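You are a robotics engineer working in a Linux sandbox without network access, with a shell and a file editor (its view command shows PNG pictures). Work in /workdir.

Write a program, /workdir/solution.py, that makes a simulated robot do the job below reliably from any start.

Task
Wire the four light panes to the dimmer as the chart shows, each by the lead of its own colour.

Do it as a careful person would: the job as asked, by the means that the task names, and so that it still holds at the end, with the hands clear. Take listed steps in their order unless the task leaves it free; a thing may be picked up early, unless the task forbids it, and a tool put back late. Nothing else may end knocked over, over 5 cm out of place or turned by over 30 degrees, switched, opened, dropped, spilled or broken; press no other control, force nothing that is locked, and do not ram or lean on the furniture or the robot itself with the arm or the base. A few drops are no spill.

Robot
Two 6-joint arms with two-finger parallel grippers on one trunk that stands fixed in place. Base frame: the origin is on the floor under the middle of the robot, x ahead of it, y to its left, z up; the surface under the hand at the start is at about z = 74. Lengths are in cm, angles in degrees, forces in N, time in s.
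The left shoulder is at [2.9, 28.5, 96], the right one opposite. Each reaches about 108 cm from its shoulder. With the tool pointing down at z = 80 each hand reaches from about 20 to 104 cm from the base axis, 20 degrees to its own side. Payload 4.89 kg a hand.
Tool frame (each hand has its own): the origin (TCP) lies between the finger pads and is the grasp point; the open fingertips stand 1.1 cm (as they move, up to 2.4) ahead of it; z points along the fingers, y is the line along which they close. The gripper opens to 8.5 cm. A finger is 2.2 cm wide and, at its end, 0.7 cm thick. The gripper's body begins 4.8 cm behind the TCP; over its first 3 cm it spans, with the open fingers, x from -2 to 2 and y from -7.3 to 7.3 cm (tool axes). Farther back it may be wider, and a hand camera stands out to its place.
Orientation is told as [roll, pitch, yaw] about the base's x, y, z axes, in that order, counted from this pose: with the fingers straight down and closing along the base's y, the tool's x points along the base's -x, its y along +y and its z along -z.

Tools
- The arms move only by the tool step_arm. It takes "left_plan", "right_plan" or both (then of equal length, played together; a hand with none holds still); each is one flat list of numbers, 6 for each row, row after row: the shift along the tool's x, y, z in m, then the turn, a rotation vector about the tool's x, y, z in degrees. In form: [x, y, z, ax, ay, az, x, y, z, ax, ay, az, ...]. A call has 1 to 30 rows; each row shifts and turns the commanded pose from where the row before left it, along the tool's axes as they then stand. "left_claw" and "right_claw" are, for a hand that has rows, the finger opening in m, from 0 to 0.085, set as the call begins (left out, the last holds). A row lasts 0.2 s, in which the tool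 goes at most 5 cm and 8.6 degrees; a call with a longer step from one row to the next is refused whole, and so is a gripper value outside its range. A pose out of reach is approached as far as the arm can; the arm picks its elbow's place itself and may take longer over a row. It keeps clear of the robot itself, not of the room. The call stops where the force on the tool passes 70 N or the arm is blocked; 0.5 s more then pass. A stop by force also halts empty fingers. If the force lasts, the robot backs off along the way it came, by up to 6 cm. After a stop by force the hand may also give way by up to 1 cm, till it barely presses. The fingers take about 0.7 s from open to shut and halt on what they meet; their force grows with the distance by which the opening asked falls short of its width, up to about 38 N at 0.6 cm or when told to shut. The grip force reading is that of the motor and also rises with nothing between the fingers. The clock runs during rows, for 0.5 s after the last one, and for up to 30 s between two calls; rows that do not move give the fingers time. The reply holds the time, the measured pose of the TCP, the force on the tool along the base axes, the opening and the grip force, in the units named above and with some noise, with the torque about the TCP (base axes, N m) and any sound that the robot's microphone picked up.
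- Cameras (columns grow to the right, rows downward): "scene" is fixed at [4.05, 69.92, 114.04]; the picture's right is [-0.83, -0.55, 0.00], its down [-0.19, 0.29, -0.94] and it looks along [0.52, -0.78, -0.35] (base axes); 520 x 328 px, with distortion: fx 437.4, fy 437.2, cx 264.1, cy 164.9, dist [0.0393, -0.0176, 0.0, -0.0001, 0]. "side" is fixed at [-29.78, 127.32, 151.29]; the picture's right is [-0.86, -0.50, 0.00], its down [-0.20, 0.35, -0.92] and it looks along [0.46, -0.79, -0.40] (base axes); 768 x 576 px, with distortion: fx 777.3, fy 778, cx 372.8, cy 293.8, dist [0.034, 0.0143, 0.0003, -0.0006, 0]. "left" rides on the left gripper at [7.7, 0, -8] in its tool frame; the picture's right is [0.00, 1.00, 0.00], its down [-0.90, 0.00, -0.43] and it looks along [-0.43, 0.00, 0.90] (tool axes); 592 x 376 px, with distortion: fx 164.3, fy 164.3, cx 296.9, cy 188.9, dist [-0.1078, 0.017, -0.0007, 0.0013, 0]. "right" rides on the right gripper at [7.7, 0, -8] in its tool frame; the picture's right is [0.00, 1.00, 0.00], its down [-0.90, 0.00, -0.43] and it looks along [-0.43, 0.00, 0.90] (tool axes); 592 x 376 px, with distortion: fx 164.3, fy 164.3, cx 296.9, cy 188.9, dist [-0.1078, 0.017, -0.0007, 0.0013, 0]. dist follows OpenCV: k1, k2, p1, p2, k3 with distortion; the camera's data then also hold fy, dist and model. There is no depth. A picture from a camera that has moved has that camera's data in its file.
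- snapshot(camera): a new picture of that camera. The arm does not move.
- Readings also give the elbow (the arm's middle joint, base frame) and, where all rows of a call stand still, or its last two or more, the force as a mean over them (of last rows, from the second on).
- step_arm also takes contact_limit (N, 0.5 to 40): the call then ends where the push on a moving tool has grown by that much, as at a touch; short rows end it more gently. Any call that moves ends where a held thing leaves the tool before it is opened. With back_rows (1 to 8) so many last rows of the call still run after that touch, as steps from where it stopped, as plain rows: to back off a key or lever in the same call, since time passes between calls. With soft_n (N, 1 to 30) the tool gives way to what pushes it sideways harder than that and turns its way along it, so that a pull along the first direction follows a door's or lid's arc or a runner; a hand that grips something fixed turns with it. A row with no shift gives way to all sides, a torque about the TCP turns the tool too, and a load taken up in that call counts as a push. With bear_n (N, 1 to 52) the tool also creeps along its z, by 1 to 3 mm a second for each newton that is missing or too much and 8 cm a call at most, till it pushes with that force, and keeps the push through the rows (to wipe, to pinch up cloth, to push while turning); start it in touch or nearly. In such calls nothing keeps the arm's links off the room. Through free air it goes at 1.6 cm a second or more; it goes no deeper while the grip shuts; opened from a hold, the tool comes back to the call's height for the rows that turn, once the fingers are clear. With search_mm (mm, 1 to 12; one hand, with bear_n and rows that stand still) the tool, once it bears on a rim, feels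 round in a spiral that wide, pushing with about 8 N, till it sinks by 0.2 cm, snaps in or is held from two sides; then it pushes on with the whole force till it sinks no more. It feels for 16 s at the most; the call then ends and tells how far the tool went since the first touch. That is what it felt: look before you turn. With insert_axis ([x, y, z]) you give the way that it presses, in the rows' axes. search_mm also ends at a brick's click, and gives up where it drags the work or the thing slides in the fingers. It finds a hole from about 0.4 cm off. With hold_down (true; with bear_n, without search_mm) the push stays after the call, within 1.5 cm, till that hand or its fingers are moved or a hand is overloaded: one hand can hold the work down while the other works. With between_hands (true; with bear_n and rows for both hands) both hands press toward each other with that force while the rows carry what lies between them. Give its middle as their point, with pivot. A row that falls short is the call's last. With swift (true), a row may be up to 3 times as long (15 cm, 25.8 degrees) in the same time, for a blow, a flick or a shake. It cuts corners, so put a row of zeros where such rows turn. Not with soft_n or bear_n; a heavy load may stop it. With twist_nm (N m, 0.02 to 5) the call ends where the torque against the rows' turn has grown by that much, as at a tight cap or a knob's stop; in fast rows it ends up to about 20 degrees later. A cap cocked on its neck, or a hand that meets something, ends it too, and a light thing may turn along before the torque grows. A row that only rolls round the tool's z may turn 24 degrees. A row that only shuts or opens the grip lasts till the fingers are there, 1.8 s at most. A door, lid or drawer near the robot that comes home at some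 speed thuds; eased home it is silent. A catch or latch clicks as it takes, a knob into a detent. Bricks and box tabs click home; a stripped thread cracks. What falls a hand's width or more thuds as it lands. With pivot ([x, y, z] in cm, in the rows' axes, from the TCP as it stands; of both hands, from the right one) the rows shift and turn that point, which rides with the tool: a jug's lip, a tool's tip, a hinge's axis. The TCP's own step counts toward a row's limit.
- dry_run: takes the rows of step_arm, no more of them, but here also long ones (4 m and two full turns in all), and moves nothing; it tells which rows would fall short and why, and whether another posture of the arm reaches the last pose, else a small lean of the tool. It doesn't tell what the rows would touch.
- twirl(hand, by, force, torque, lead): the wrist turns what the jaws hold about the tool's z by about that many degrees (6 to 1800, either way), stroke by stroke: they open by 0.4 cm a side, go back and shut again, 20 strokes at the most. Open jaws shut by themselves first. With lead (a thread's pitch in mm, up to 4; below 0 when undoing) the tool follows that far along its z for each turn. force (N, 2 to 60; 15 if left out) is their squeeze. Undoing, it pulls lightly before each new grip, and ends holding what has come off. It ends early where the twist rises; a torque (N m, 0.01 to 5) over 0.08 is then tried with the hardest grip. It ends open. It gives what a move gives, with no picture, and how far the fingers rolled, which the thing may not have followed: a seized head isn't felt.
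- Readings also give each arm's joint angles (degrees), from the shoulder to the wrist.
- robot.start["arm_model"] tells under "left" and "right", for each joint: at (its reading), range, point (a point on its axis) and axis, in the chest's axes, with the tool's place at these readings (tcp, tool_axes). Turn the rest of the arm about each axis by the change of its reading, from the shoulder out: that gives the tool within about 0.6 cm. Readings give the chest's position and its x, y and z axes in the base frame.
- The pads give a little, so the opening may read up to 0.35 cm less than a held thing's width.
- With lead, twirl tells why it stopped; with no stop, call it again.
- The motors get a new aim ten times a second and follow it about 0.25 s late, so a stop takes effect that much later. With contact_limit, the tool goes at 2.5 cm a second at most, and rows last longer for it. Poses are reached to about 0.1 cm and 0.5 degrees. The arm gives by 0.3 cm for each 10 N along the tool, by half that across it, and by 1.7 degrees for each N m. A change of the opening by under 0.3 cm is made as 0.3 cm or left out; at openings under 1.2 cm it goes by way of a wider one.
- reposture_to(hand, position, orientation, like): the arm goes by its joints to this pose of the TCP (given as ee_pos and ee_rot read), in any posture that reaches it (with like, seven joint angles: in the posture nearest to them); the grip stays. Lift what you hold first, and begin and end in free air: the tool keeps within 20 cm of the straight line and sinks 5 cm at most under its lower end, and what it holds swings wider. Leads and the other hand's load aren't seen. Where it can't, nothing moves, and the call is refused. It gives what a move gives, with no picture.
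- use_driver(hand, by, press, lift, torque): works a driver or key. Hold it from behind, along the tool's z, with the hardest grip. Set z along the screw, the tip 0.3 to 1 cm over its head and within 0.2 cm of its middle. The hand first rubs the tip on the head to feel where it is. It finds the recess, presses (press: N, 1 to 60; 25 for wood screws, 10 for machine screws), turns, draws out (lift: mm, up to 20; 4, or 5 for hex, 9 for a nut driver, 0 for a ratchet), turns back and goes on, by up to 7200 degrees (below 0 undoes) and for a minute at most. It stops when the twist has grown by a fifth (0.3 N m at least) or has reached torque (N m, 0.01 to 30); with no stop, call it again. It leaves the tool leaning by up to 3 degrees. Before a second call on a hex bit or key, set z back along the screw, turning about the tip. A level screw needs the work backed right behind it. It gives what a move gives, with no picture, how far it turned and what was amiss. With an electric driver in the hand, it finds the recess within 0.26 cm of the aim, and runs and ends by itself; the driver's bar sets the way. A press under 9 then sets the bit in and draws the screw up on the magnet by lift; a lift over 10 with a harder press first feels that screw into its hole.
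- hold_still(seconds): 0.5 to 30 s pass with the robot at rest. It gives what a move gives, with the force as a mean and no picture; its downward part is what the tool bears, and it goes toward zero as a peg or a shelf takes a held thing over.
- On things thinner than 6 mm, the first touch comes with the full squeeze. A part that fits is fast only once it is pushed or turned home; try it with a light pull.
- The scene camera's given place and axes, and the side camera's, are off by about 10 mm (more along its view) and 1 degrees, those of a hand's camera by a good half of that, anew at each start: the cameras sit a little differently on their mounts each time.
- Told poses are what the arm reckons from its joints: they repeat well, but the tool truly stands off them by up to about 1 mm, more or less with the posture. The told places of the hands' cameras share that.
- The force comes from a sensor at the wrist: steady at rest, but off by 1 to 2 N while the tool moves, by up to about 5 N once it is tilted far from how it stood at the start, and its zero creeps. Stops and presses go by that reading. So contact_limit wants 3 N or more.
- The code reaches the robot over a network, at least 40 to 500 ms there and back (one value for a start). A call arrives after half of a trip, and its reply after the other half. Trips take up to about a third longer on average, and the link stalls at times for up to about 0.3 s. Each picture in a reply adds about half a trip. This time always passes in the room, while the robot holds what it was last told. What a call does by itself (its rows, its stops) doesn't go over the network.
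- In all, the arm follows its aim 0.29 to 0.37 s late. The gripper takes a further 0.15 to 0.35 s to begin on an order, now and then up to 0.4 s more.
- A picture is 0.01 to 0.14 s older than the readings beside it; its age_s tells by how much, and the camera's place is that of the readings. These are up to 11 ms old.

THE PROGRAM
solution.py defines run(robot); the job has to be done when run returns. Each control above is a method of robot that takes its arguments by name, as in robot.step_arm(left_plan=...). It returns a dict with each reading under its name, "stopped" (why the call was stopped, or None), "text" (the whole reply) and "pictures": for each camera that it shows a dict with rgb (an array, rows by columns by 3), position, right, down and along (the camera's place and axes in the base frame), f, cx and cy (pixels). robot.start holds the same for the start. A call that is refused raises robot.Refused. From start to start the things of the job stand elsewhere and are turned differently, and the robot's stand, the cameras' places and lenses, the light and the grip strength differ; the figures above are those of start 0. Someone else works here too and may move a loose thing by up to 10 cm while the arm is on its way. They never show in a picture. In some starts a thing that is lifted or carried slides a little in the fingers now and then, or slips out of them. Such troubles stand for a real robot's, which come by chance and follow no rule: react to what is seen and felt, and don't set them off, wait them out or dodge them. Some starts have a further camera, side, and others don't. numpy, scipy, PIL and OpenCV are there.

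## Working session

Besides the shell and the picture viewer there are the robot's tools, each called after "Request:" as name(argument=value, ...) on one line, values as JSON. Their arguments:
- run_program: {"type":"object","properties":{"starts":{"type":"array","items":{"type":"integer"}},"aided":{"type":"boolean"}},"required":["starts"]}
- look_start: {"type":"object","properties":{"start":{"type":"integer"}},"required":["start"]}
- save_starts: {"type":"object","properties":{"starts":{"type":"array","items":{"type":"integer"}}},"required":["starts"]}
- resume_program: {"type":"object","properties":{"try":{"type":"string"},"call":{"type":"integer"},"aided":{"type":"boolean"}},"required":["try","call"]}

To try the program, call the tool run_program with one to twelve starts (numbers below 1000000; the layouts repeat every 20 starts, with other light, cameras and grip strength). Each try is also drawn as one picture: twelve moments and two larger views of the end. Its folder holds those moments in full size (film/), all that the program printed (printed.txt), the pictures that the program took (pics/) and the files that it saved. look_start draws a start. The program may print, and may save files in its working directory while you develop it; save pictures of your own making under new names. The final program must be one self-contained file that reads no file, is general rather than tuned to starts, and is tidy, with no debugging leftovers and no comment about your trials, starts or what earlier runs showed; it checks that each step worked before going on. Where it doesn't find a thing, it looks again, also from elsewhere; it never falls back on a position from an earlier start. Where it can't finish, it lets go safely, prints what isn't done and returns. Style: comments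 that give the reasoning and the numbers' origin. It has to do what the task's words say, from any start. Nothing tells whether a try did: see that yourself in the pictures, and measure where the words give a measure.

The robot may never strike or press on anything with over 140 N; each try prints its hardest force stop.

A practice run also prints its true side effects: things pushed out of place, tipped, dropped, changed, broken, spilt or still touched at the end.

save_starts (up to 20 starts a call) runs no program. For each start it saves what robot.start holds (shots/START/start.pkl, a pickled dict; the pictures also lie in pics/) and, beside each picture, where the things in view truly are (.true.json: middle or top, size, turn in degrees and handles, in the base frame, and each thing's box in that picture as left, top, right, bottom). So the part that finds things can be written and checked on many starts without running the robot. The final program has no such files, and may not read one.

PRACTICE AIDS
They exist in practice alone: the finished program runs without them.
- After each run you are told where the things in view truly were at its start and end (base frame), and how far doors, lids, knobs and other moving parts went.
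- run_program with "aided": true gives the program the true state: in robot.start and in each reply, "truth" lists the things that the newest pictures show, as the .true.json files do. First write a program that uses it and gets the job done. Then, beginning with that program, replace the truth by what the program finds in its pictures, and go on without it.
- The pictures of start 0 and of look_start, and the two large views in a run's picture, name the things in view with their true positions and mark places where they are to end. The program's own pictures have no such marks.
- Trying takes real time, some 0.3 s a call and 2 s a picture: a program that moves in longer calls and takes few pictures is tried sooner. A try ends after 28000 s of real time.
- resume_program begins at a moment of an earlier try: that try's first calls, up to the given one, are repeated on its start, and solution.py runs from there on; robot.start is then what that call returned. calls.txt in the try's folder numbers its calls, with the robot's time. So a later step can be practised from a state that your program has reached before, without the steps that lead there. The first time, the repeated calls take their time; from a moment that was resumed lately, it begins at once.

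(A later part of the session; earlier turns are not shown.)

```bash
cd /workdir && sed -n 222,262p src/h_job.py; cat src/g_plan.py; cat dev/dbg.py
```

```text
                choices.append((rank + (0 if socket else 10 * (1 - plug.score)), plug, socket))
        choices.sort(key=lambda choice: choice[0])
        grasps = (self.grasp_for(plug, socket) for _, plug, socket in choices)
        blind = (self.blind_grasp(plug) for _, plug, _ in choices if at_a_loss and plug.score > HALF_PLUG)
        return next(filter(None, itertools.chain(grasps, blind)), None)

    def free_spots(self, grasp, miss):
        """Poses in which to lay the held plug down, the best first: on bare table well clear of the boxes, within
        the lead's length, and turned so that the plug can then be taken squarely. `miss` tells by how much a
        place falls short of where the plug should go; without it, it stays near the hand."""
        here, colour = self.pose(grasp.hand), grasp.plug.colour
        cords = Cords(self.views, self.boxes, here.place, 22.0, None if grasp.by_cord else grasp.plug)
        seated = [box.socket(index) for box, index, wanted in self.wanted if wanted == colour and index in box.plugged]
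        # A lead is 60 cm long. But where a plug is only guessed at, the cord may have been taken anywhere.
        leashes = [(socket, 38 if grasp.plug.score > CLEAR_PLUG else np.linalg.norm(grasp.pose.place - socket) + 2)
                   for socket in seated]
        # A held cord is stiff enough to push the lead's other plug ahead of it, and over the edge.
        pushed = [plug.middle[0] for plug in self.plugs[colour] if grasp.by_cord]
        spare = max(min(pushed, default=np.inf) - self.edge - EDGE_MARGIN, 0.5)
        choices = []
        for dx, dy, turn in itertools.product(np.arange(-18, 19, 2.0), np.arange(-18, 19, 2.0), (0, 40, -40, 80, -80)):
            turned = here.angles[2] + turn - grasp.pose.angles[2]
            pose = Pose(here.at_height(grasp.pose.place[2]).place + [dx, dy, 0], grasp.pose.angles + [0, 0, turned])
            to_plug = Rotation.from_euler("z", turned, degrees=True).apply(grasp.plug.middle - grasp.pose.place)
            plug, shift = Plug(colour, pose.place + to_plug, grasp.plug.heading + turned, 1.0), pose.place - grasp.pose.place
            clear = min((box.middle - plug.middle) @ unit(box.yaw) for box in self.boxes
                        if box.is_dimmer or abs((plug.middle - box.middle) @ unit(box.yaw + 90)) < box.width / 2 + 7)
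            # A cord can only pull, so then the hand has to go ahead of the plug, by more than the slack.
            follows = not grasp.by_cord or (shift @ unit(plug.heading) < -5 and shift @ unit(grasp.plug.heading) < 0)
            stays_on = plug.middle[0] > self.edge + EDGE_MARGIN and -shift[0] < spare
            if follows and clear > 10 and stays_on and self.among_leads(plug.middle) \
                    and all(np.linalg.norm(pose.place - socket) < length for socket, length in leashes):
                cost = miss(plug.middle) / 2 if miss else np.hypot(dx, dy) / 8
                clutter = max(cords.under(plug.middle, plug.heading, 4.0, 3.5))
                choices.append((cost + abs(turn) / 40 + clutter / 2, plug, pose))
        for _, plug, pose in sorted(choices, key=lambda choice: choice[0]):
            if room_for_grasp(self.arms, grasp.hand, self.boxes, pose, grasp.opening) > 0.5 \
                    and all(square_grasp(self.arms, self.boxes, plug, socket) for socket in self.open_sockets(colour)):
                yield pose

    # ---- handling a plug

# ---------------------------------------------------------------- choosing grasps and holds

GRASP_Z = TABLE_Z + FINGERTIP + 0.06    # the fingertips just clear the table
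GRASP_BACK = 0.25       # the TCP behind the body's middle: the pads then end 0.45 cm short of its front
FRAME_OPENING = 4.5     # 1.5 cm of play on each side of a screen's frame, which leans where it stands on a cord
CORD_GAPS = (0.1, 0.75)     # what the fingers read when shut on a cord of 0.3 cm, or on two
PLUG_DROP = GRASP_Z - TABLE_Z - PLUG_RADIUS     # a held plug's axis below the TCP
PIN_REACH = GRASP_BACK + BODY_LENGTH / 2 + PIN_LENGTH       # its pin's tip ahead of the TCP
ROLLS = (0.0, -12.0, 10.0, 17.0)    # of the plugging hand, towards the box's middle; more, and a finger's link meets the box
HOLD_FORCE = 45.0       # a box slides at about 7 N and a plug latches at 16; this makes the box stand about 30
HOLD_PULL = 8.0         # the holding hand also draws the box towards the plug, by half of what that takes
ARM_GIVE = 0.04         # cm for each newton, sideways at the fingertips


class Grasp:
    """A way to take a plug. With a `socket`, (box, index), it holds the plug squarely, fit for going in
    there; without one it only serves to move the plug. `gaps` bound what the shut fingers should read."""

    def __init__(self, plug, hand, pose, opening=OPENING, gaps=(0.95, 1.2), socket=None):
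        self.plug, self.hand, self.pose, self.opening, self.gaps, self.socket = plug, hand, pose, opening, gaps, socket
        self.tips = pose.place + FINGERTIP * pose.axes[:, 2]
        self.by_cord = gaps == CORD_GAPS
        self.blind = self.by_cord       # whether the plug is too covered to be aimed at from near
        self.droop, self.lag = 0.0, 0.0     # how far its pin is taken to point down, and to stand back, between the pads

    def is_like(self, other):
        """Whether the other took hold of the same plug's body, or of the same piece of cord."""
        return (self.plug.colour, self.by_cord) == (other.plug.colour, other.by_cord) \
            and np.linalg.norm(self.tips - other.tips) < 2.0


def way_down(arm, pose, opening):
    """Balls that fill the arm's way straight down to this pose on the table; None if it is out of reach."""
    way = [arm.balls(pose.at_height(z), opening) for z in (TRAVEL_Z + 1, TABLE_Z + 8, TABLE_Z + 5, pose.place[2])]
    return None if any(balls is None for balls in way) else np.vstack(way)


def room_for_grasp(arms, hand, boxes, pose, opening):
    """The least room while the hand comes down to this pose, with the other one parked."""
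    balls = way_down(arms[hand], pose, opening)
    if balls is None:
        return -np.inf
    return min(room_to_boxes(balls, boxes), room_between(balls, arms[other_hand(hand)].parked_balls) - 1.0)


def square_grasp(arms, boxes, plug, socket):
    """The grasp from straight above with the pin pointing away from the camera, or None."""
    hand = plugging_hand(*socket)
    place = plug.middle - GRASP_BACK * unit(plug.heading)
    # The wrist cannot reach a gap of 18 degrees, but the shutting pads turn a plug by half of that.
    for skew, turns in itertools.product((0, 5, -5, 10, -10), (0, 360, -360)):
        pose = Pose([*place[:2], GRASP_Z], [0, 0, wrap(plug.heading) + skew + turns])
        if room_for_grasp(arms, hand, boxes, pose, OPENING) > 0.3:
            return Grasp(plug, hand, pose, socket=socket)
    return None


def both_hands_grasps(plug, tips, pitch, yaw, opening, gaps):
    """All the ways for either hand to bring its fingertips to this place and attitude."""
    for hand, flip, turns in itertools.product(HANDS, (0, 180), (0, 360, -360)):
        pose = Pose(tips, [0, pitch, wrap(yaw + flip) + turns])
        yield Grasp(plug, hand, pose.shifted(-FINGERTIP * pose.axes[:, 2]), opening, gaps)


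def body_grasps(cords, plug):
    """Ways to take a plug by its body just to move it: askew, leaning, or over the cords beside it.
    Each as (cost, grasp)."""
    for back, skew, lift, pitch in itertools.product((0.0, 1.0, -1.1), (0, 25, -25, 45, -45), (0.0, 0.3), (0, 20, -20)):
        if not (pitch and lift) and not (back and abs(skew) > 30):
            opening = OPENING + 3.6 * np.sin(np.radians(skew)) ** 2
            tips = plug.middle - back * unit(plug.heading)
            tips[2] = GRASP_Z - FINGERTIP + lift + 1.1 * abs(np.sin(np.radians(pitch)))     # a leaning pad's corner is lower
            low, high = cords.under(tips, plug.heading + skew, 1.3, opening / 2 + 0.8)
            # Lifted by a cord's thickness the fingertips pass over the cords on the table, and still reach below the axis.
            cost = high + low * (0.2 if lift else 1.0) + lift + abs(skew) / 100 + abs(pitch) / 40 + 0.15 * abs(back)
            for grasp in both_hands_grasps(plug, tips, pitch, plug.heading + skew, opening, (0.9, 1.25 + abs(skew) / 25)):
                yield cost, grasp


def cord_grasps(cords, plug):
    """Ways to take a plug by a free stretch of its cord, which draws it out from under others. Each as (cost, grasp)."""
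    for middle, heading, length, scatter in cords.stretches(plug):
        # Once it is drawn along, the plug lies in line with that stretch. A single straight cord scatters by 0.25 cm.
        trailing = Plug(plug.colour, middle + length * unit(heading) + PLUG_RADIUS * UP, heading, plug.score)
        others = sum(cords.under(middle, heading, 1.5, 2.1, but=plug.colour))
        cost = 0.5 + length / 20 + 6 * max(0.0, scatter - 0.25) + others
        for grasp in both_hands_grasps(trailing, middle + 0.06 * UP, 0, heading, OPENING, CORD_GAPS):
            yield cost, grasp


def cheapest_grasp(arms, boxes, choices, tried):
    """Of these (cost, grasp) the best for which there is room, or None."""
    def surcharge(grasp):
        # Far over on the other side an arm may be stopped by the other's shoulder.
        crossing = max(0.0, -arms[grasp.hand].side * grasp.pose.place[1]) / 20
        repeats = sum(1.5 + 0.5 * (other.hand == grasp.hand) for other in tried if grasp.is_like(other))
        return crossing + repeats + abs(grasp.pose.angles[2]) / 1000

    choices = [(cost + surcharge(grasp), grasp) for cost, grasp in choices]
    best = (np.inf, None)
    for cost, grasp in sorted(choices, key=lambda choice: choice[0]):
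        if cost < best[0]:
            room = room_for_grasp(arms, grasp.hand, boxes, grasp.pose, grasp.opening)
            if room > 0.2:
                best = min(best, (cost + max(0.0, 1.0 - room), grasp), key=lambda choice: choice[0])
    return best[1]


def plugging_hand(box, index):
    """The hand on the socket's side of the box, so that the arms do not cross when the other holds it."""
    return "left" if box.offsets[index] > 0 else "right"


def pin_tip(droop, lag):
    """The tip of a held plug's pin, in the tool's axes. A plug that droops has lain on the front edge of its body."""
    return np.array([lag - PIN_REACH, 0.0, PLUG_DROP + PIN_LENGTH * np.sin(np.radians(droop))])


def leaning(yaw, roll, pitch, turn=0.0):
    """The orientation, as the robot tells it, of a hand that is rolled about this heading, then pitched, then turned."""
    lean = Rotation.from_euler("ZXY", [yaw, roll, pitch], degrees=True)
    return (lean * Rotation.from_euler("z", turn, degrees=True)).as_euler("xyz", degrees=True)


def plugging_pose(box, index, depth, roll=0.0, droop=0.0, lag=0.0):
    """The TCP's pose with the held plug's pin this deep in the socket. The plug is round, so the hand may roll."""
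    tip = Pose(box.at(depth, box.offsets[index]), leaning(box.yaw, roll, -droop))
    return tip.shifted(-tip.axes @ pin_tip(droop, lag))


def way_in(arm, box, index, roll):
    """Balls that fill the arm's way into this socket and back up; None if it is out of reach."""
    way = [arm.balls(plugging_pose(box, index, depth, roll).shifted(rise * UP), OPENING)
           for depth, rise in ((PIN_LENGTH, 0), (PIN_LENGTH, 2.5), (PIN_LENGTH, 4.8), (-2.0, 2.5))]
    return None if any(balls is None for balls in way) else np.vstack(way)


def viewing_pose(target, angles, distance, sight=24.0, aside=0.0):
    """The pose from which the hand's camera sees the target at this distance, `sight` degrees off the
    tool's z. The camera sits at [7.7, 0, -8] in the tool's axes; the fingers hide all from 32 degrees on."""
    pose, sight = Pose(target, angles), np.radians(sight)
    return pose.shifted(pose.axes @ (distance * np.array([np.sin(sight), 0, -np.cos(sight)]) - [7.7, -aside, -8]))


def helping_poses(box, place):
    """Where a hand can keep a box from being dragged by the cord that runs under it at this place. It takes a screen by
    the frame's middle, where the upright bar is. The dimmer is too deep for that: the fingertips go before its top edge."""
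    if box.is_dimmer:
        left = np.clip((place - box.middle) @ unit(box.yaw + 90), 2 - box.width / 2, box.width / 2 - 2)
        tcp, turns = box.at(-2.0, left, BOX_HEIGHT - SOCKET_HEIGHT - 1.3 + FINGERTIP), (0, 90, -90, 45, -45)
    else:
        tcp, turns = box.at(FRAME_FROM + FRAME_THICKNESS / 2, 0.0, FRAME_HEIGHT - SOCKET_HEIGHT), (-90, 90)
    return sorted((Pose(tcp, [0, 0, box.yaw + turn]) for turn in turns), key=lambda pose: abs(pose.angles[2]))


def best_hold(arms, boxes, box, index, hand):
    """How the other hand is to hold the box down while `hand` plugs this socket: its pose, with the
    shut fingertips on the box's top, and the roll of the plugging hand. None if there is no room."""
    arm, holder = arms[hand], arms[other_hand(hand)]
    ways = {roll: way_in(arm, box, index, roll) for roll in arm.side * np.array(ROLLS)}
    swept = {roll: way for roll, way in ways.items() if way is not None and room_to_boxes(way, boxes) > 0.1}
    corners = np.array(list(itertools.product((0, BOX_DEPTH), (-box.width / 2, box.width / 2))))
    choices = []
    for behind, lever in itertools.product((2.5, 4.5, 6.5) if box.is_dimmer else (2.5,), np.arange(4.0, 15.1, 1.2)):
        spot = np.array([behind, box.offsets[index] - arm.side * lever])
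        # The box turns about the fingertips when the push's moment passes that of the friction at its
        # corners: 0.55 of their load, which is their share of the hold and of about 12 N of weight.
        load = 3 + HOLD_FORCE * np.prod(1 - np.abs(corners - spot) / [BOX_DEPTH, box.width], axis=1)
        stands = 0.55 * load @ np.linalg.norm(corners - spot, axis=1) / lever
        if abs(spot[1]) < box.width / 2 - 1.6:
            for lean, tip_back, turn, roll in itertools.product((0, 12, 24), range(-36, 37, 12), range(-90, 91, 30), swept):
                awkward = np.hypot(lean, tip_back) / 5 + abs(turn) / 30 + abs(roll) / 5
                choices.append((awkward - min(stands, 30), *spot, lean, tip_back, turn, roll))
    best = (0.2, None)
    for _, behind, left, lean, tip_back, turn, roll in sorted(choices):
        pose = Pose(box.at(behind, left, BOX_HEIGHT - SOCKET_HEIGHT), leaning(box.yaw, arm.side * lean, -tip_back, turn))
        pose = pose.shifted(-FINGERTIP * pose.axes[:, 2])
        balls = holder.balls(pose, 0.0)
        # The pads themselves are meant to touch, so the room to the boxes is judged a little higher up.
        room = -np.inf if balls is None else room_to_boxes(balls + [0, 0, 1.8, 0], boxes)
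        if room > best[0]:
            room = min(room, room_between(balls, swept[roll]) - 0.3)
        if room > best[0]:
            best = (room, (pose, roll))
            if room > 1.1:
                break
    return best[1]


# ======== dev overlay (never part of the final program)
import time as _time, pickle as _pickle
_f=lambda a,n=2:'['+','.join(f'{v:.{n}f}' for v in np.ravel(a))+']'
_LOG=open('log.txt','w')
def log(*a): print(*a,file=_LOG,flush=True)
class _Spy:
    def __init__(s,r): s.r=r; s.start=r.start; s.Refused=r.Refused; s.n=0; s.truth=[]; s.truths={}; s.snaps=[]; s.t0=_time.time()
    def snapshot(s,**k):
        x=s.r.snapshot(**k); s.n+=1; s.truth=x.get('truth',[]); s.truths[s.n]=s.truth; s.snaps.append(s.n); log(f'  #{s.n} snap',k['camera']); return x
    def step_arm(s,**k):
        x=s.r.step_arm(**k); s.n+=1
        hs=[h for h in HANDS if h+'_plan' in k]; hold=[f"{h[0]}F{_f(x[h+'_contact_force'],0)}" for h in HANDS if h not in hs and x[h+'_contact_force'][2]>15]
        o={a.replace('contact_limit','cl'):(np.round(b,3).tolist() if not isinstance(b,bool) else b) for a,b in k.items() if 'plan' not in a}
        extra=[l for l in x['text'].splitlines() if l.startswith('heard') or ':' not in l]
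        log(f"  #{s.n} t{x['t']:.0f}/{_time.time()-s.t0:.0f}",*[f"{h[0].upper()} {len(k[h+'_plan'])//6}r {_f(x[h+'_ee_pos'])} {_f(x[h+'_ee_rot'],1)} F{_f(x[h+'_contact_force'],1)} g{x[h+'_finger_gap']}" for h in hs],o or '',('STOP '+x['stopped'].replace('stopped in row','row').replace('the force on the tool changed by as much as was asked','limit').split(';')[0][:90]) if x['stopped'] else '',*extra,*hold)
        return x
    def __getattr__(s,a): return getattr(s.r,a)
def _d(x):
    if isinstance(x,Grasp): return f"Grasp({x.hand} {x.plug.colour} {_f(x.plug.middle[:2])} h{x.plug.heading:.0f} s{x.plug.score:.2f} to={(x.socket[0].kinds[0],x.socket[1]) if x.socket else None} {_f(x.pose.place)} {_f(x.pose.angles,0)} o{x.opening:.1f}{' CORD' if x.by_cord else ''})"
    if isinstance(x,Box): return f"Box({x.kinds[0]} {_f(x.middle)} {x.yaw:.1f} {list(x.plugged)})"
    if isinstance(x,Pose): return f"{_f(x.place)}{_f(x.angles,0)}"
    if isinstance(x,(tuple,list)): return '('+' '.join(map(_d,x))+')'
    if isinstance(x,View): return 'V'
    if isinstance(x,np.ndarray): return _f(x,1)
    if isinstance(x,Plug): return f'Plug({x.colour} {_f(x.middle)} h{x.heading:.0f} s{x.score:.2f})'
    if isinstance(x,float): return f'{x:.2f}'
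    if callable(x): return 'fn'
    return str(x)
_LOOKS=[]
def _trace(name):
    f=getattr(Job,name,None)
    if f is None: return
    def g(self,*a,**k):
        if name not in ('make_way','follow_box','pairings','aim','choose','carry','grasp_for'): log('>',name,_d(a))
        try: r=f(self,*a,**k)
        except Trouble as e:
            log('! TROUBLE in',name,':',e)
            if not getattr(e,'told',0): e.told=1; print(f'#{self.robot.n} {name}: {e}'.replace('stopped in row','row').replace('the force on the tool changed by as much as was asked','limit').split(';')[0][:100])
            raise
        if name=='pairings':
            r=list(r)
            if r: log('<',name,_d([(p,s[0].kinds[0],s[1]) for p,s in r]))
        elif name=='look_over':
            _LOOKS.append(([(len(self.robot.snaps)-4+k,self.robot.snaps[k-4],v.camera.mount.copy(),v.camera.white) for k,v in enumerate(self.views)],[(b.kinds,b.middle.copy(),b.yaw,dict(b.plugged)) for b in self.boxes],[(t['name'],t.get('centre')) for n in self.robot.snaps[-4:] for t in self.robot.truths[n]]))
            _pickle.dump(_LOOKS,open('looks.pkl','wb'))
            if self.doubtful: print('#',self.robot.n,'doubtful',_d(self.doubtful))
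        elif (r is not None and (name!='make_way' or r)) or name=='choose': log('<',name,_d(r),_d(a[0]) if name in('follow_box','grasp_for') else '')
        return r
    setattr(Job,name,g)
for _n in 'blind_grasp calibrate follow_box choose take hold_box find_hole push_home press_again plug_in put_down aim pairings carry look_over grasp_for draw_out brace lift_screen release_screen make_way haul_in'.split(): _trace(_n)
_run=run
def run(robot):
    spy=_Spy(robot)
    _run(spy)
    print('calls',spy.n,'real',round(_time.time()-spy.t0))
```

```bash
cd /workdir && cut -c1-220 runs/050_start259/log.txt | head -90; ls runs/050_start259 runs/050_start259/film
```

```text
  #1 t2/0 L 1r [54.33,13.91,109.26] [0.0,0.0,0.0] F[0.1,-0.1,0.0] g8.51 R 1r [51.70,-36.23,102.51] [0.0,0.0,0.0] F[0.1,-0.3,0.0] g8.51  
  #2 t4/1 L 6r [43.99,14.02,102.01] [0.0,0.0,0.0] F[0.4,0.1,0.1] g8.51 {'left_claw': 0.085} 
  #3 t6/2 R 8r [44.03,-13.97,101.98] [0.0,0.0,0.0] F[0.1,-0.8,0.1] g8.51 {'right_claw': 0.085} 
  #4 snap left
  #5 snap right
  #6 t8/6 R 7r [41.05,-28.07,90.99] [0.2,-31.9,-0.2] F[1.6,0.8,0.7] g8.51 {'right_claw': 0.085} 
  #7 t10/7 L 7r [40.94,27.96,91.04] [0.0,-32.0,-0.1] F[-0.2,-2.1,1.2] g8.51 {'left_claw': 0.085} 
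  #8 snap left
  #9 snap right
  #10 t13/9 L 6r [41.07,11.96,90.96] [0.2,-40.1,0.1] F[-0.6,-1.5,1.6] g8.51 {'left_claw': 0.085} 
  #11 t15/10 R 7r [40.94,-11.92,90.99] [-0.1,-40.2,0.2] F[1.6,-0.1,0.2] g8.51 {'right_claw': 0.085} 
  #12 snap left
  #13 snap right
> calibrate ((V V V V))
  #14 t25/42 R 12r [35.99,-37.98,118.02] [0.2,-0.2,0.2] F[-0.2,0.7,-0.4] g2.21 {'right_claw': 0.022} 
  #15 t28/42 L 8r [50.63,-7.17,83.31] [-0.1,-40.0,0.1] F[-0.9,-1.5,1.9] g8.51 {'left_claw': 0.085} 
  #16 snap left
  #17 t30/44 L 8r [50.15,-2.61,83.90] [0.1,-39.9,-35.2] F[0.3,-1.4,1.7] g8.51 {'left_claw': 0.085} 
  #18 snap left
  #19 t34/45 L 12r [50.16,-11.55,83.93] [-0.3,-39.9,35.2] F[-0.9,-1.4,2.0] g8.51 {'left_claw': 0.085} 
  #20 snap left
  #21 t36/47 L 10r [47.65,-7.14,84.08] [0.0,-58.1,0.0] F[-0.2,-1.8,2.9] g8.51 {'left_claw': 0.085} 
  #22 snap left
  #23 t39/49 L 9r [51.46,-7.17,84.75] [0.2,-15.0,0.2] F[-0.9,-0.5,0.4] g8.51 {'left_claw': 0.085} 
  #24 snap left
  #25 t44/51 L 18r [36.18,38.06,117.92] [-0.2,-0.1,-0.4] F[-0.4,-0.1,-0.3] g2.16 {'left_claw': 0.022} 
  #26 t47/52 R 14r [50.63,-7.34,83.03] [-0.4,-39.7,-0.1] F[1.6,0.4,0.8] g8.51 {'right_claw': 0.085} 
  #27 snap right
  #28 t50/53 R 8r [50.15,-11.58,83.94] [0.0,-40.4,35.3] F[1.0,1.1,1.1] g8.51 {'right_claw': 0.085} 
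  #29 snap right
  #30 t53/55 R 12r [50.18,-2.66,83.93] [-0.1,-40.0,-35.0] F[0.9,-0.7,0.7] g8.51 {'right_claw': 0.085} 
  #31 snap right
  #32 t56/57 R 10r [47.65,-7.10,84.06] [0.3,-57.8,-0.4] F[1.9,0.6,0.6] g8.51 {'right_claw': 0.085} 
  #33 snap right
  #34 t58/58 R 9r [51.49,-7.12,84.68] [-0.4,-15.0,0.2] F[0.5,-0.4,-0.5] g8.51 {'right_claw': 0.085} 
  #35 snap right
< calibrate True 
  #36 t64/62 R 15r [35.91,-38.05,117.93] [0.2,-0.2,0.1] F[0.2,-0.1,-0.1] g2.21 {'right_claw': 0.022} 
  #37 t66/63 L 11r [46.08,8.55,105.93] [-0.3,-69.7,0.6] F[0.1,-1.8,2.4] g2.16  
  #38 snap left
> look_over ((47 14 24))
  #39 t69/64 L 7r [38.46,8.53,91.04] [0.1,-40.3,-0.2] F[-0.7,-1.6,1.9] g8.51 {'left_claw': 0.085} 
  #40 t72/65 R 11r [38.38,-19.60,91.01] [-0.1,-39.6,-0.2] F[1.0,0.4,0.6] g8.51 {'right_claw': 0.085} 
  #41 snap left
  #42 snap right
< follow_box True Box(white [54.37,-5.56,78.27] 5.8 [])
< follow_box True Box(red [54.70,-28.37,78.24] 0.5 [])
< follow_box True Box(green [54.35,18.42,78.35] -1.4 [])
  #43 t75/69 R 7r [47.01,-19.54,98.07] [-0.1,-0.1,-0.2] F[-0.5,-1.0,-0.2] g8.51 {'right_claw': 0.085} 
  #44 t78/70 L 8r [46.95,8.39,97.91] [-0.1,0.1,0.2] F[-0.5,0.2,-0.3] g8.51 {'left_claw': 0.085} 
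  #45 snap left
  #46 snap right
> draw_out (Box(white [54.37,-5.56,78.27] 5.8 []) amber [53.1,2.6,74.1])
> take (Grasp(right amber [42.83,-9.70] h-128 s0.97 to=None [42.83,-9.70,76.47] [0,0,52] o2.2))
  #47 t85/79 L 12r [36.09,37.93,118.10] [0.0,0.1,-0.3] F[-0.3,-0.4,0.1] g2.16 {'left_claw': 0.022} 
  #48 t87/80 R 9r [42.76,-9.68,84.96] [-0.1,-0.3,52.9] F[0.7,-0.1,0.8] g2.24 {'right_claw': 0.022} 
  #49 snap right
< aim Grasp(right amber [42.92,-9.58] h-129 s0.96 to=None [42.92,-9.58,76.47] [0,0,52] o2.2) 
  #50 t92/82 R 3r [42.94,-9.61,77.29] [0.2,0.3,52.4] F[-0.3,-0.3,0.4] g2.24 {'cl': 6} 
  #51 t93/83 R 5r [42.90,-9.60,76.51] [-0.1,-0.1,52.4] F[-0.6,0.0,0.2] g2.24 {'cl': 4} 
  #52 t95/84 R 1r [42.90,-9.60,76.52] [-0.1,-0.1,52.4] F[-0.6,0.2,0.5] g1.09 {'right_claw': 0.0} 
  #53 t117/98 L 15r [51.69,2.12,81.61] [0.3,0.1,6.0] F[-0.8,-0.3,0.5] g0.0 {'cl': 8, 'left_claw': 0.0} 
  #54 t119/100 L 4r [52.55,2.12,81.73] [-0.2,0.0,6.0] F[-0.7,-0.3,0.0] g0.0 {'cl': 5} STOP row 4 (left hand): limit
> put_down (fn)
  #55 t145/145 R 30r [30.86,-11.67,108.93] [0.0,-0.1,52.4] F[-0.2,-0.2,-0.1] g1.09 {'cl': 12.0} 
  #56 t160/166 R 19r [36.84,-11.66,77.57] [-0.1,-0.1,52.4] F[-0.5,-0.1,0.2] g1.09 {'cl': 12.0} 
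  #57 t162/169 R 6r [36.91,-11.55,76.81] [0.0,-0.2,52.4] F[-0.8,1.1,2.3] g1.09 {'cl': 4} STOP row 6 (right hand): limit
  #58 t164/170 R 1r [36.91,-11.55,76.82] [0.0,-0.2,52.4] F[0.0,0.5,0.2] g2.24 {'right_claw': 0.022} 
  #59 t168/174 L 16r [36.01,38.00,117.99] [0.1,0.1,0.1] F[-0.7,-0.5,-0.3] g2.21 {'left_claw': 0.022} 
< draw_out True 
  #60 t169/174 R 3r [36.86,-11.58,84.97] [0.2,0.1,52.4] F[-0.3,-0.9,-0.5] g2.24  
> look_over ((47 14 24))
  #61 t174/176 R 15r [38.44,-19.53,91.03] [0.2,-40.0,-0.1] F[1.5,0.8,0.7] g8.51 {'right_claw': 0.085} 
  #62 t177/177 L 13r [38.38,8.46,90.97] [0.1,-40.2,-0.3] F[-0.6,-1.3,2.0] g8.51 {'left_claw': 0.085} 
  #63 snap left
  #64 snap right
< follow_box True Box(white [54.39,-5.53,78.21] 5.9 [])
< follow_box True Box(red [54.73,-28.39,78.23] 0.6 [])
< follow_box False Box(green [54.35,18.42,78.35] -1.4 [])
  #65 t181/181 L 8r [47.00,8.51,98.01] [-0.2,0.0,0.1] F[-0.6,0.1,-0.2] g8.51 {'left_claw': 0.085} 
  #66 t183/182 R 8r [46.98,-19.54,97.98] [-0.1,-0.1,0.1] F[-0.1,0.2,-0.4] g8.51 {'right_claw': 0.085} 
  #67 snap left
  #68 snap right
> draw_out (Box(green [54.35,18.42,78.35] -1.4 []) amber [54.1,26.2,74.2])
> take (Grasp(right amber [39.25,6.29] h150 s0.88 to=None [39.25,6.29,76.47] [0,0,-30] o2.2))
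  #69 t190/191 L 12r [35.97,37.92,118.03] [0.0,-0.1,0.0] F[-0.4,-0.4,-0.3] g2.16 {'left_claw': 0.022} 
  #70 t192/192 R 10r [39.34,6.29,84.96] [0.1,0.0,-30.1] F[0.2,-0.3,0.4] g2.21 {'right_claw': 0.022} 
  #71 snap right
< aim Grasp(right amber [39.26,6.04] h146 s0.98 to=None [39.26,6.04,76.47] [0,0,-30] o2.2) 
  #72 t197/194 R 3r [39.27,6.04,77.27] [0.1,0.0,-30.1] F[-0.3,0.0,-0.5] g2.21 {'cl': 6} 
runs/050_start259:
calls.txt
film
film.png
log.txt
looks.pkl
pics
printed.txt
solution.py

runs/050_start259/film:
00_0s.png
01_47s.png
02_117s.png
03_203s.png
04_288s.png
05_405s.png
06_623s.png
07_870s.png
08_1071s.png
09_1265s.png
10_1556s.png
11_1748s.png
```

```bash
cd /workdir && cut -c1-220 runs/050_start259/log.txt | sed -n 90,260p
```

```text
  #72 t197/194 R 3r [39.27,6.04,77.27] [0.1,0.0,-30.1] F[-0.3,0.0,-0.5] g2.21 {'cl': 6} 
  #73 t198/194 R 5r [39.27,6.05,76.47] [0.1,0.0,-30.1] F[0.4,-0.8,0.6] g2.21 {'cl': 4} 
  #74 t200/195 R 1r [39.27,6.05,76.47] [-0.3,0.3,-30.1] F[0.1,-0.3,0.8] g1.09 {'right_claw': 0.0} 
> lift_screen (left Box(green [54.35,18.42,78.35] -1.4 []) [60.65,18.27,93.88][0,0,89])
  #75 t203/197 L 14r [60.61,18.27,98.88] [0.2,0.1,88.5] F[-0.7,0.3,0.3] g4.48 {'left_claw': 0.045} 
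  #76 t206/199 L 3r [60.66,18.31,95.98] [0.3,0.0,88.5] F[-0.6,0.0,1.7] g4.48 {'cl': 5} STOP row 2 (left hand): limit
! TROUBLE in lift_screen : the screen's frame is not where it was expected
! TROUBLE in draw_out : the screen's frame is not where it was expected
> release_screen ()
  #77 t207/199 L 3r [60.62,18.32,99.03] [0.2,0.1,88.5] F[-0.4,0.2,-0.3] g4.48  
  #78 t210/201 L 14r [35.85,37.77,118.01] [0.3,0.0,0.2] F[-0.5,-0.1,-0.3] g2.16 {'left_claw': 0.022} 
> put_down ()
  #79 t212/202 R 2r [39.25,6.04,77.63] [0.1,0.0,-30.1] F[-0.4,-0.2,0.0] g1.09 {'cl': 4.5} 
  #80 t214/204 R 6r [39.25,6.05,76.62] [0.1,0.0,-30.1] F[0.1,-0.1,1.0] g1.09 {'cl': 4} 
  #81 t215/204 R 1r [39.24,6.05,76.62] [0.1,0.0,-30.1] F[0.2,0.2,1.1] g2.24 {'right_claw': 0.022} 
  #82 t216/205 R 3r [39.25,6.01,84.94] [0.2,0.0,-30.1] F[0.3,-0.1,-0.1] g2.21  
  #83 t221/206 R 17r [36.10,-37.77,118.18] [0.0,0.2,0.1] F[-0.6,0.3,0.2] g2.24 {'right_claw': 0.022} 
> look_over ((47 14 24))
  #84 t224/207 R 11r [38.53,-19.62,90.98] [-0.1,-40.1,-0.1] F[1.8,-0.1,1.0] g8.51 {'right_claw': 0.085} 
  #85 t227/208 L 12r [38.43,8.45,91.04] [-0.2,-40.3,0.2] F[-1.0,-1.5,1.6] g8.51 {'left_claw': 0.085} 
  #86 snap left
  #87 snap right
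< follow_box True Box(white [54.41,-5.54,78.19] 5.9 [])
< follow_box True Box(red [54.71,-28.38,78.23] 0.5 [])
< follow_box False Box(green [54.35,18.42,78.35] -1.4 [])
  #88 t231/213 L 8r [47.01,8.42,98.00] [0.3,0.2,-0.1] F[-1.0,0.1,-0.1] g8.51 {'left_claw': 0.085} 
  #89 t233/214 R 8r [46.98,-19.51,98.02] [0.0,-0.2,0.1] F[-0.4,-0.3,-0.3] g8.51 {'right_claw': 0.085} 
  #90 snap left
  #91 snap right
> draw_out (Box(green [54.35,18.42,78.35] -1.4 []) amber [54.1,26.2,74.2])
> take (Grasp(right amber [39.26,6.29] h153 s0.87 to=None [39.26,6.29,76.47] [0,0,-27] o2.2))
  #92 t239/219 L 12r [35.98,38.10,117.79] [-0.1,-0.2,-0.1] F[-0.7,0.1,0.0] g2.24 {'left_claw': 0.022} 
  #93 t242/221 R 10r [39.30,6.29,84.91] [-0.2,0.0,-27.1] F[-0.2,-0.8,0.4] g2.24 {'right_claw': 0.022} 
  #94 snap right
< aim Grasp(right amber [39.29,6.05] h150 s0.98 to=None [39.29,6.05,76.47] [0,0,-27] o2.2) 
  #95 t246/222 R 3r [39.27,6.04,77.27] [-0.3,0.0,-27.1] F[-1.1,0.0,-0.1] g2.24 {'cl': 6} 
  #96 t248/223 R 5r [39.28,5.96,76.50] [0.3,0.0,-27.1] F[-0.5,-0.7,0.1] g2.24 {'cl': 4} 
  #97 t249/223 R 1r [39.29,5.98,76.51] [0.3,0.0,-27.1] F[-0.6,-0.9,0.3] g1.09 {'right_claw': 0.0} 
> lift_screen (left Box(green [54.35,18.42,78.35] -1.4 []) [60.65,18.27,93.88][0,0,89])
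  #98 t253/225 L 14r [60.62,18.24,99.04] [0.2,0.2,88.4] F[-0.9,0.3,0.3] g4.56 {'left_claw': 0.045} 
  #99 t255/226 L 3r [60.69,18.25,96.01] [0.2,0.1,88.4] F[-0.4,0.4,0.7] g4.56 {'cl': 5} STOP row 2 (left hand): limit
! TROUBLE in lift_screen : the screen's frame is not where it was expected
! TROUBLE in draw_out : the screen's frame is not where it was expected
> release_screen ()
  #100 t256/227 L 2r [60.63,18.30,98.93] [0.1,0.1,88.9] F[-0.4,0.4,-0.6] g4.56  
  #101 t260/228 L 14r [35.98,38.05,118.02] [-0.2,-0.1,-0.3] F[-0.4,-0.2,0.0] g2.16 {'left_claw': 0.022} 
> put_down ()
  #102 t261/230 R 2r [39.26,5.98,77.67] [0.3,0.0,-27.1] F[-0.7,-1.4,-0.1] g1.09 {'cl': 4.5} 
  #103 t263/231 R 6r [39.25,5.97,76.56] [-0.3,0.0,-27.1] F[-0.5,-0.8,0.9] g1.09 {'cl': 4} 
  #104 t264/232 R 1r [39.25,5.97,76.55] [-0.3,0.0,-27.1] F[-0.3,-0.6,0.7] g2.24 {'right_claw': 0.022} 
  #105 t266/232 R 3r [39.29,5.98,85.08] [-0.2,0.0,-27.1] F[0.3,-0.1,0.5] g2.24  
  #106 t270/234 R 16r [36.04,-37.90,118.01] [-0.2,0.1,0.0] F[0.2,0.5,-0.5] g2.24 {'right_claw': 0.022} 
> look_over ((47 14 24))
  #107 t273/235 R 11r [38.43,-19.53,91.11] [0.1,-40.1,0.1] F[0.7,0.3,1.6] g8.48 {'right_claw': 0.085} 
  #108 t276/236 L 13r [38.45,8.59,90.87] [0.5,-40.0,-0.1] F[-1.1,-1.1,1.9] g8.48 {'left_claw': 0.085} 
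  #109 snap left
  #110 snap right
< follow_box True Box(white [54.40,-5.51,78.20] 5.8 [])
< follow_box True Box(red [54.68,-28.36,78.23] 0.5 [])
< follow_box False Box(green [54.35,18.42,78.35] -1.4 [])
  #111 t280/240 R 8r [47.03,-19.47,97.97] [-0.1,-0.1,0.1] F[0.1,-0.1,0.1] g8.48 {'right_claw': 0.085} 
  #112 t282/241 L 8r [47.00,8.45,98.00] [0.0,-0.1,0.0] F[-0.9,0.1,0.1] g8.48 {'left_claw': 0.085} 
  #113 snap left
  #114 snap right
> draw_out (Box(green [54.35,18.42,78.35] -1.4 []) amber [54.2,26.9,74.2])
> take (Grasp(right amber [36.94,-11.62] h-116 s0.89 to=None [36.47,-12.61,76.47] [0,0,64] o2.2))
  #115 t288/247 L 12r [36.00,38.06,117.94] [-0.1,0.0,-0.1] F[-0.5,-0.3,0.1] g2.24 {'left_claw': 0.022} 
  #116 t291/249 R 11r [36.38,-12.56,84.97] [0.0,-0.1,64.4] F[0.2,0.3,0.9] g2.21 {'right_claw': 0.022} 
  #117 snap right
< aim Grasp(right amber [36.96,-11.30] h-112 s0.91 to=None [36.49,-12.29,76.47] [0,0,64] o2.2) 
  #118 t296/251 R 3r [36.53,-12.34,77.34] [0.0,-0.1,64.3] F[-0.6,0.3,0.1] g2.16 {'cl': 6} 
  #119 t297/252 R 5r [36.52,-12.31,76.75] [-0.1,-0.1,64.3] F[-1.3,0.3,1.2] g2.21 {'cl': 4} STOP row 5 (right hand): limit
  #120 t298/253 R 2r [36.52,-12.32,76.87] [0.3,0.2,64.3] F[-0.7,0.1,-0.5] g2.21  
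  #121 t300/254 R 1r [36.51,-12.32,76.86] [0.3,0.2,64.3] F[-0.8,0.1,-0.4] g1.09 {'right_claw': 0.0} 
> lift_screen (left Box(green [54.35,18.42,78.35] -1.4 []) [60.65,18.27,93.88][0,0,89])
  #122 t304/257 L 14r [60.69,18.30,98.99] [0.0,0.0,88.4] F[-0.8,0.7,-0.1] g4.56 {'left_claw': 0.045} 
  #123 t306/258 L 3r [60.72,18.31,95.98] [0.1,-0.1,88.9] F[-0.3,0.0,1.1] g4.56 {'cl': 5} STOP row 2 (left hand): limit
! TROUBLE in lift_screen : the screen's frame is not where it was expected
! TROUBLE in draw_out : the screen's frame is not where it was expected
> release_screen ()
  #124 t307/260 L 3r [60.63,18.29,98.99] [0.0,0.0,88.9] F[-0.7,0.0,-0.2] g4.56  
  #125 t311/262 L 14r [36.10,38.02,117.99] [0.0,0.2,0.0] F[-0.4,-0.5,-0.3] g2.24 {'left_claw': 0.022} 
> put_down ()
  #126 t312/263 R 2r [36.50,-12.32,77.63] [0.0,-0.1,64.3] F[0.0,0.1,-0.4] g1.09 {'cl': 4.5} 
  #127 t314/266 R 6r [36.49,-12.32,76.84] [0.0,-0.1,64.3] F[0.5,0.6,1.1] g1.09 {'cl': 4} STOP row 6 (right hand): limit
  #128 t316/267 R 1r [36.48,-12.32,76.84] [0.0,-0.1,64.3] F[0.5,0.5,0.5] g2.16 {'right_claw': 0.022} 
  #129 t317/267 R 3r [36.47,-12.34,84.99] [-0.1,-0.1,64.3] F[-0.6,-0.8,-0.1] g2.16  
  #130 t320/268 R 14r [36.27,-37.88,118.11] [-0.1,0.3,0.0] F[-0.5,-0.1,0.4] g2.16 {'right_claw': 0.022} 
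> look_over ((47 14 24))
  #131 t323/269 R 11r [38.42,-19.58,90.96] [-0.3,-40.0,0.4] F[0.7,1.0,0.3] g8.51 {'right_claw': 0.085} 
  #132 t327/271 L 13r [38.42,8.46,90.97] [-0.1,-40.0,0.0] F[-0.6,-1.3,2.0] g8.48 {'left_claw': 0.085} 
  #133 snap left
  #134 snap right
< follow_box True Box(white [54.41,-5.52,78.19] 5.9 [])
< follow_box True Box(red [54.71,-28.37,78.22] 0.5 [])
< follow_box False Box(green [54.35,18.42,78.35] -1.4 [])
  #135 t330/277 L 8r [47.04,8.42,97.97] [0.2,0.0,0.0] F[-0.8,0.3,-0.2] g8.48 {'left_claw': 0.085} 
  #136 t333/278 R 8r [46.99,-19.52,98.01] [0.2,0.0,-0.1] F[-0.4,-0.1,0.7] g8.51 {'right_claw': 0.085} 
  #137 snap left
  #138 snap right
< pairings ((Plug(red [42.78,14.84,74.55] h-126 s0.93) red 0) (Plug(red [45.53,14.79,74.55] h-135 s0.94) white 0))
< pairings ((Plug(amber [39.19,6.04,74.55] h153 s0.85) white 3) (Plug(amber [36.97,-11.65,74.55] h-117 s0.90) green 1))
< pairings ((Plug(green [43.55,-18.97,74.55] h75 s0.95) white 1) (Plug(green [38.88,-17.78,74.55] h75 s0.95) green 0))
< pairings ((Plug(blue [33.25,-7.18,74.55] h87 s0.98) red 1) (Plug(blue [28.47,-6.92,74.55] h87 s0.98) white 2))
< grasp_for Grasp(left red [42.78,14.84] h-126 s0.93 to=('red', 0) [42.93,15.04,76.47] [0,0,-126] o2.2) Plug(red [42.78,14.84,74.55] h-126 s0.93)
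< choose Grasp(left red [42.78,14.84] h-126 s0.93 to=('red', 0) [42.93,15.04,76.47] [0,0,-126] o2.2) 
> take (Grasp(left red [42.78,14.84] h-126 s0.93 to=('red', 0) [42.93,15.04,76.47] [0,0,-126] o2.2))
  #139 t338/285 R 10r [35.93,-37.94,118.01] [-0.1,-0.2,0.0] F[-0.2,0.2,-0.9] g2.24 {'right_claw': 0.022} 
  #140 t343/287 L 18r [42.84,15.06,84.98] [0.1,-0.4,-125.9] F[-0.3,-0.2,0.0] g2.24 {'left_claw': 0.022} 
  #141 snap left
< aim Grasp(left red [42.61,14.53] h-128 s0.98 to=('red', 0) [42.76,14.73,76.47] [0,0,-128] o2.2) 
  #142 t346/289 L 3r [42.80,14.70,80.49] [-0.1,0.3,-127.3] F[-0.5,0.1,0.5] g2.24 {'cl': 6} 
  #143 snap left
< aim Grasp(left red [42.58,14.49] h-128 s0.98 to=('red', 0) [42.73,14.69,76.47] [0,0,-128] o2.2) 
  #144 t348/291 L 2r [42.69,14.72,78.23] [-0.1,0.3,-127.3] F[-0.9,0.3,0.2] g2.24 {'cl': 6} STOP row 1 (left hand): limit
! TROUBLE in take : something is in the way of the fingers
  #145 t349/292 L 2r [42.71,14.77,84.99] [-0.1,0.3,-127.3] F[-0.9,-0.2,-0.4] g2.24  
  #146 t354/293 L 19r [36.15,38.10,117.97] [-0.4,0.1,-0.4] F[-0.7,-0.1,-1.0] g2.24 {'left_claw': 0.022} 
> look_over ((47 14 24))
  #147 t356/294 R 11r [38.39,-19.52,91.00] [-0.2,-39.8,-0.1] F[0.4,0.6,0.5] g8.48 {'right_claw': 0.085} 
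  #148 t360/295 L 13r [38.59,8.55,90.95] [0.1,-40.2,0.3] F[-1.0,-1.4,1.6] g8.51 {'left_claw': 0.085} 
  #149 snap left
  #150 snap right
< follow_box True Box(white [54.36,-5.52,78.21] 5.9 [])
< follow_box True Box(red [54.67,-28.35,78.23] 0.4 [])
< follow_box False Box(green [54.35,18.42,78.35] -1.4 [])
  #151 t363/300 R 7r [46.98,-19.51,98.01] [0.3,-0.3,0.1] F[0.1,-0.4,-0.1] g8.48 {'right_claw': 0.085} 
  #152 t366/301 L 8r [46.99,8.47,97.98] [-0.1,0.2,-0.2] F[-1.1,0.0,-0.2] g8.51 {'left_claw': 0.085} 
  #153 snap left
  #154 snap right
< pairings ((Plug(red [42.75,14.82,74.55] h-126 s0.93) red 0) (Plug(red [45.49,14.79,74.55] h-136 s0.94) white 0))
< pairings ((Plug(amber [39.14,6.04,74.55] h153 s0.86) white 3) (Plug(amber [36.95,-11.64,74.55] h-117 s0.89) green 1))
< pairings ((Plug(green [43.50,-19.00,74.55] h75 s0.95) white 1) (Plug(green [38.91,-17.80,74.55] h74 s0.96) green 0))
< pairings ((Plug(blue [33.23,-7.18,74.55] h87 s0.98) red 1) (Plug(blue [28.45,-6.97,74.55] h87 s0.99) white 2))
< grasp_for Grasp(left green [38.91,-17.80] h74 s0.96 to=('green', 0) [38.84,-18.04,76.47] [0,0,74] o2.2) Plug(green [38.91,-17.80,74.55] h74 s0.96)
< choose Grasp(left green [38.91,-17.80] h74 s0.96 to=('green', 0) [38.84,-18.04,76.47] [0,0,74] o2.2) 
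> take (Grasp(left green [38.91,-17.80] h74 s0.96 to=('green', 0) [38.84,-18.04,76.47] [0,0,74] o2.2))
  #155 t371/306 R 10r [36.02,-37.89,118.14] [-0.4,0.2,0.3] F[-0.1,-0.6,-0.2] g2.21 {'right_claw': 0.022} 
  #156 t374/307 L 12r [38.98,-18.12,84.98] [-0.1,-0.1,73.8] F[-0.9,0.2,0.2] g2.24 {'left_claw': 0.022} 
  #157 snap left
< aim Grasp(left green [38.81,-17.77] h75 s0.95 to=('green', 0) [38.75,-18.01,76.47] [0,0,75] o2.2) 
  #158 t377/310 L 3r [38.72,-17.98,80.44] [0.0,-0.1,74.8] F[-0.7,0.3,1.0] g2.24 {'cl': 6} 
  #159 snap left
< aim Grasp(left green [38.78,-17.71] h75 s0.94 to=('green', 0) [38.71,-17.95,76.47] [0,0,75] o2.2) 
  #160 t380/311 L 2r [38.71,-17.97,77.25] [0.0,-0.2,74.8] F[-1.2,-0.5,0.2] g2.24 {'cl': 6} 
  #161 t381/312 L 4r [38.73,-17.94,76.48] [0.1,0.3,75.2] F[-1.2,-0.1,0.4] g2.24 {'cl': 4} 
  #162 t383/313 L 1r [38.73,-17.94,76.48] [0.1,0.3,75.2] F[-1.2,-0.1,0.3] g1.09 {'left_claw': 0.0} 
> plug_in (Box(green [54.35,18.42,78.35] -1.4 []) 0)
  #163 t391/322 L 10r [39.88,-8.31,86.21] [0.3,-6.2,58.8] F[-1.1,-0.4,-0.3] g1.09 {'cl': 4.5} 
  #164 t396/328 L 5r [41.12,1.26,87.39] [-0.3,-13.0,41.6] F[-1.4,-1.0,0.0] g1.09 {'cl': 4.5} 
  #165 t400/334 L 5r [42.30,10.91,88.61] [0.1,-19.4,25.4] F[-1.3,-1.0,0.3] g1.09 {'cl': 4.5} 
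  #166 t405/340 L 5r [43.43,20.52,89.86] [0.1,-26.3,8.7] F[-1.3,-1.8,0.8] g1.09 {'cl': 4.5} 
  #167 t408/346 L 4r [44.24,26.29,90.56] [-0.1,-29.8,-1.5] F[-0.7,-1.8,0.6] g1.09 {'cl': 4.5} 
  #168 snap left
< follow_box True Box(green [51.13,21.47,78.27] -27.4 [])
> hold_box (Box(green [51.13,21.47,78.27] -27.4 []) 0)
  #169 t414/352 R 20r [50.08,15.65,85.73] [-7.9,-32.5,29.4] F[0.6,0.6,1.0] g0.0 {'right_claw': 0.0} 
  #170 t416/353 R 1r [49.79,15.63,83.37] [-7.9,-32.4,29.4] F[1.0,0.6,1.0] g0.0 {'cl': 6} 
  #171 t417/354 R 7r [49.81,15.65,83.37] [-8.1,-33.0,30.0] F[1.3,0.5,2.2] g0.0 {'cl': 4} STOP row 4 (right hand): limit
  #172 t419/356 R 5r [49.71,15.69,83.21] [-8.1,-34.1,29.8] F[-5.6,-6.4,44.3] g0.0 {'bear_n': 45.0, 'hold_down': True, 'insert_axis': [0.538, 0.118, 0.835]} 
  #173 t421/358 R 6r [49.63,15.67,83.19] [-8.2,-35.2,29.8] F[10.3,-0.5,43.9] g0.0 {'bear_n': 45.0, 'hold_down': True, 'insert_axis': [0.538, 0.118, 0.835]} 
< hold_box 0.00 
  #174 t425/365 L 6r [50.13,30.60,86.71] [0.1,-29.9,-27.4] F[-1.4,-1.3,1.0] g1.09 {'cl': 4.5}  rF[8,0,44]
  #175 snap left
> find_hole (Box(green [50.98,21.52,78.21] -26.4 []) 0 0.00)
  #176 t426/367 L 1r [50.08,29.93,86.23] [-0.2,-22.5,-27.2] F[-1.0,-0.5,0.3] g1.09 {'cl': 4.5}  rF[8,0,44]
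  #177 t427/369 L 2r [50.01,29.13,85.91] [0.3,-14.9,-27.0] F[-0.9,0.0,0.0] g1.09 {'cl': 4.5}  rF[8,1,44]
  #178 t428/372 L 2r [49.91,28.50,85.36] [0.0,-7.6,-26.3] F[-0.8,0.1,0.3] g1.09 {'cl': 4.5}  rF[7,0,44]
  #179 t430/373 L 1r [49.89,27.72,85.04] [-0.1,0.1,-26.4] F[-0.5,0.6,0.0] g1.09 {'cl': 4.5}  rF[7,1,44]
  #180 t432/377 L 3r [49.85,27.78,80.10] [-0.1,0.1,-26.4] F[-0.6,0.2,0.4] g1.09 {'cl': 4.5}  rF[7,0,44]
  #181 t433/378 L 1r [50.14,27.64,80.16] [-0.1,0.0,-26.4] F[-1.0,0.2,0.0] g1.09 {'cl': 12}  rF[7,1,44]
```

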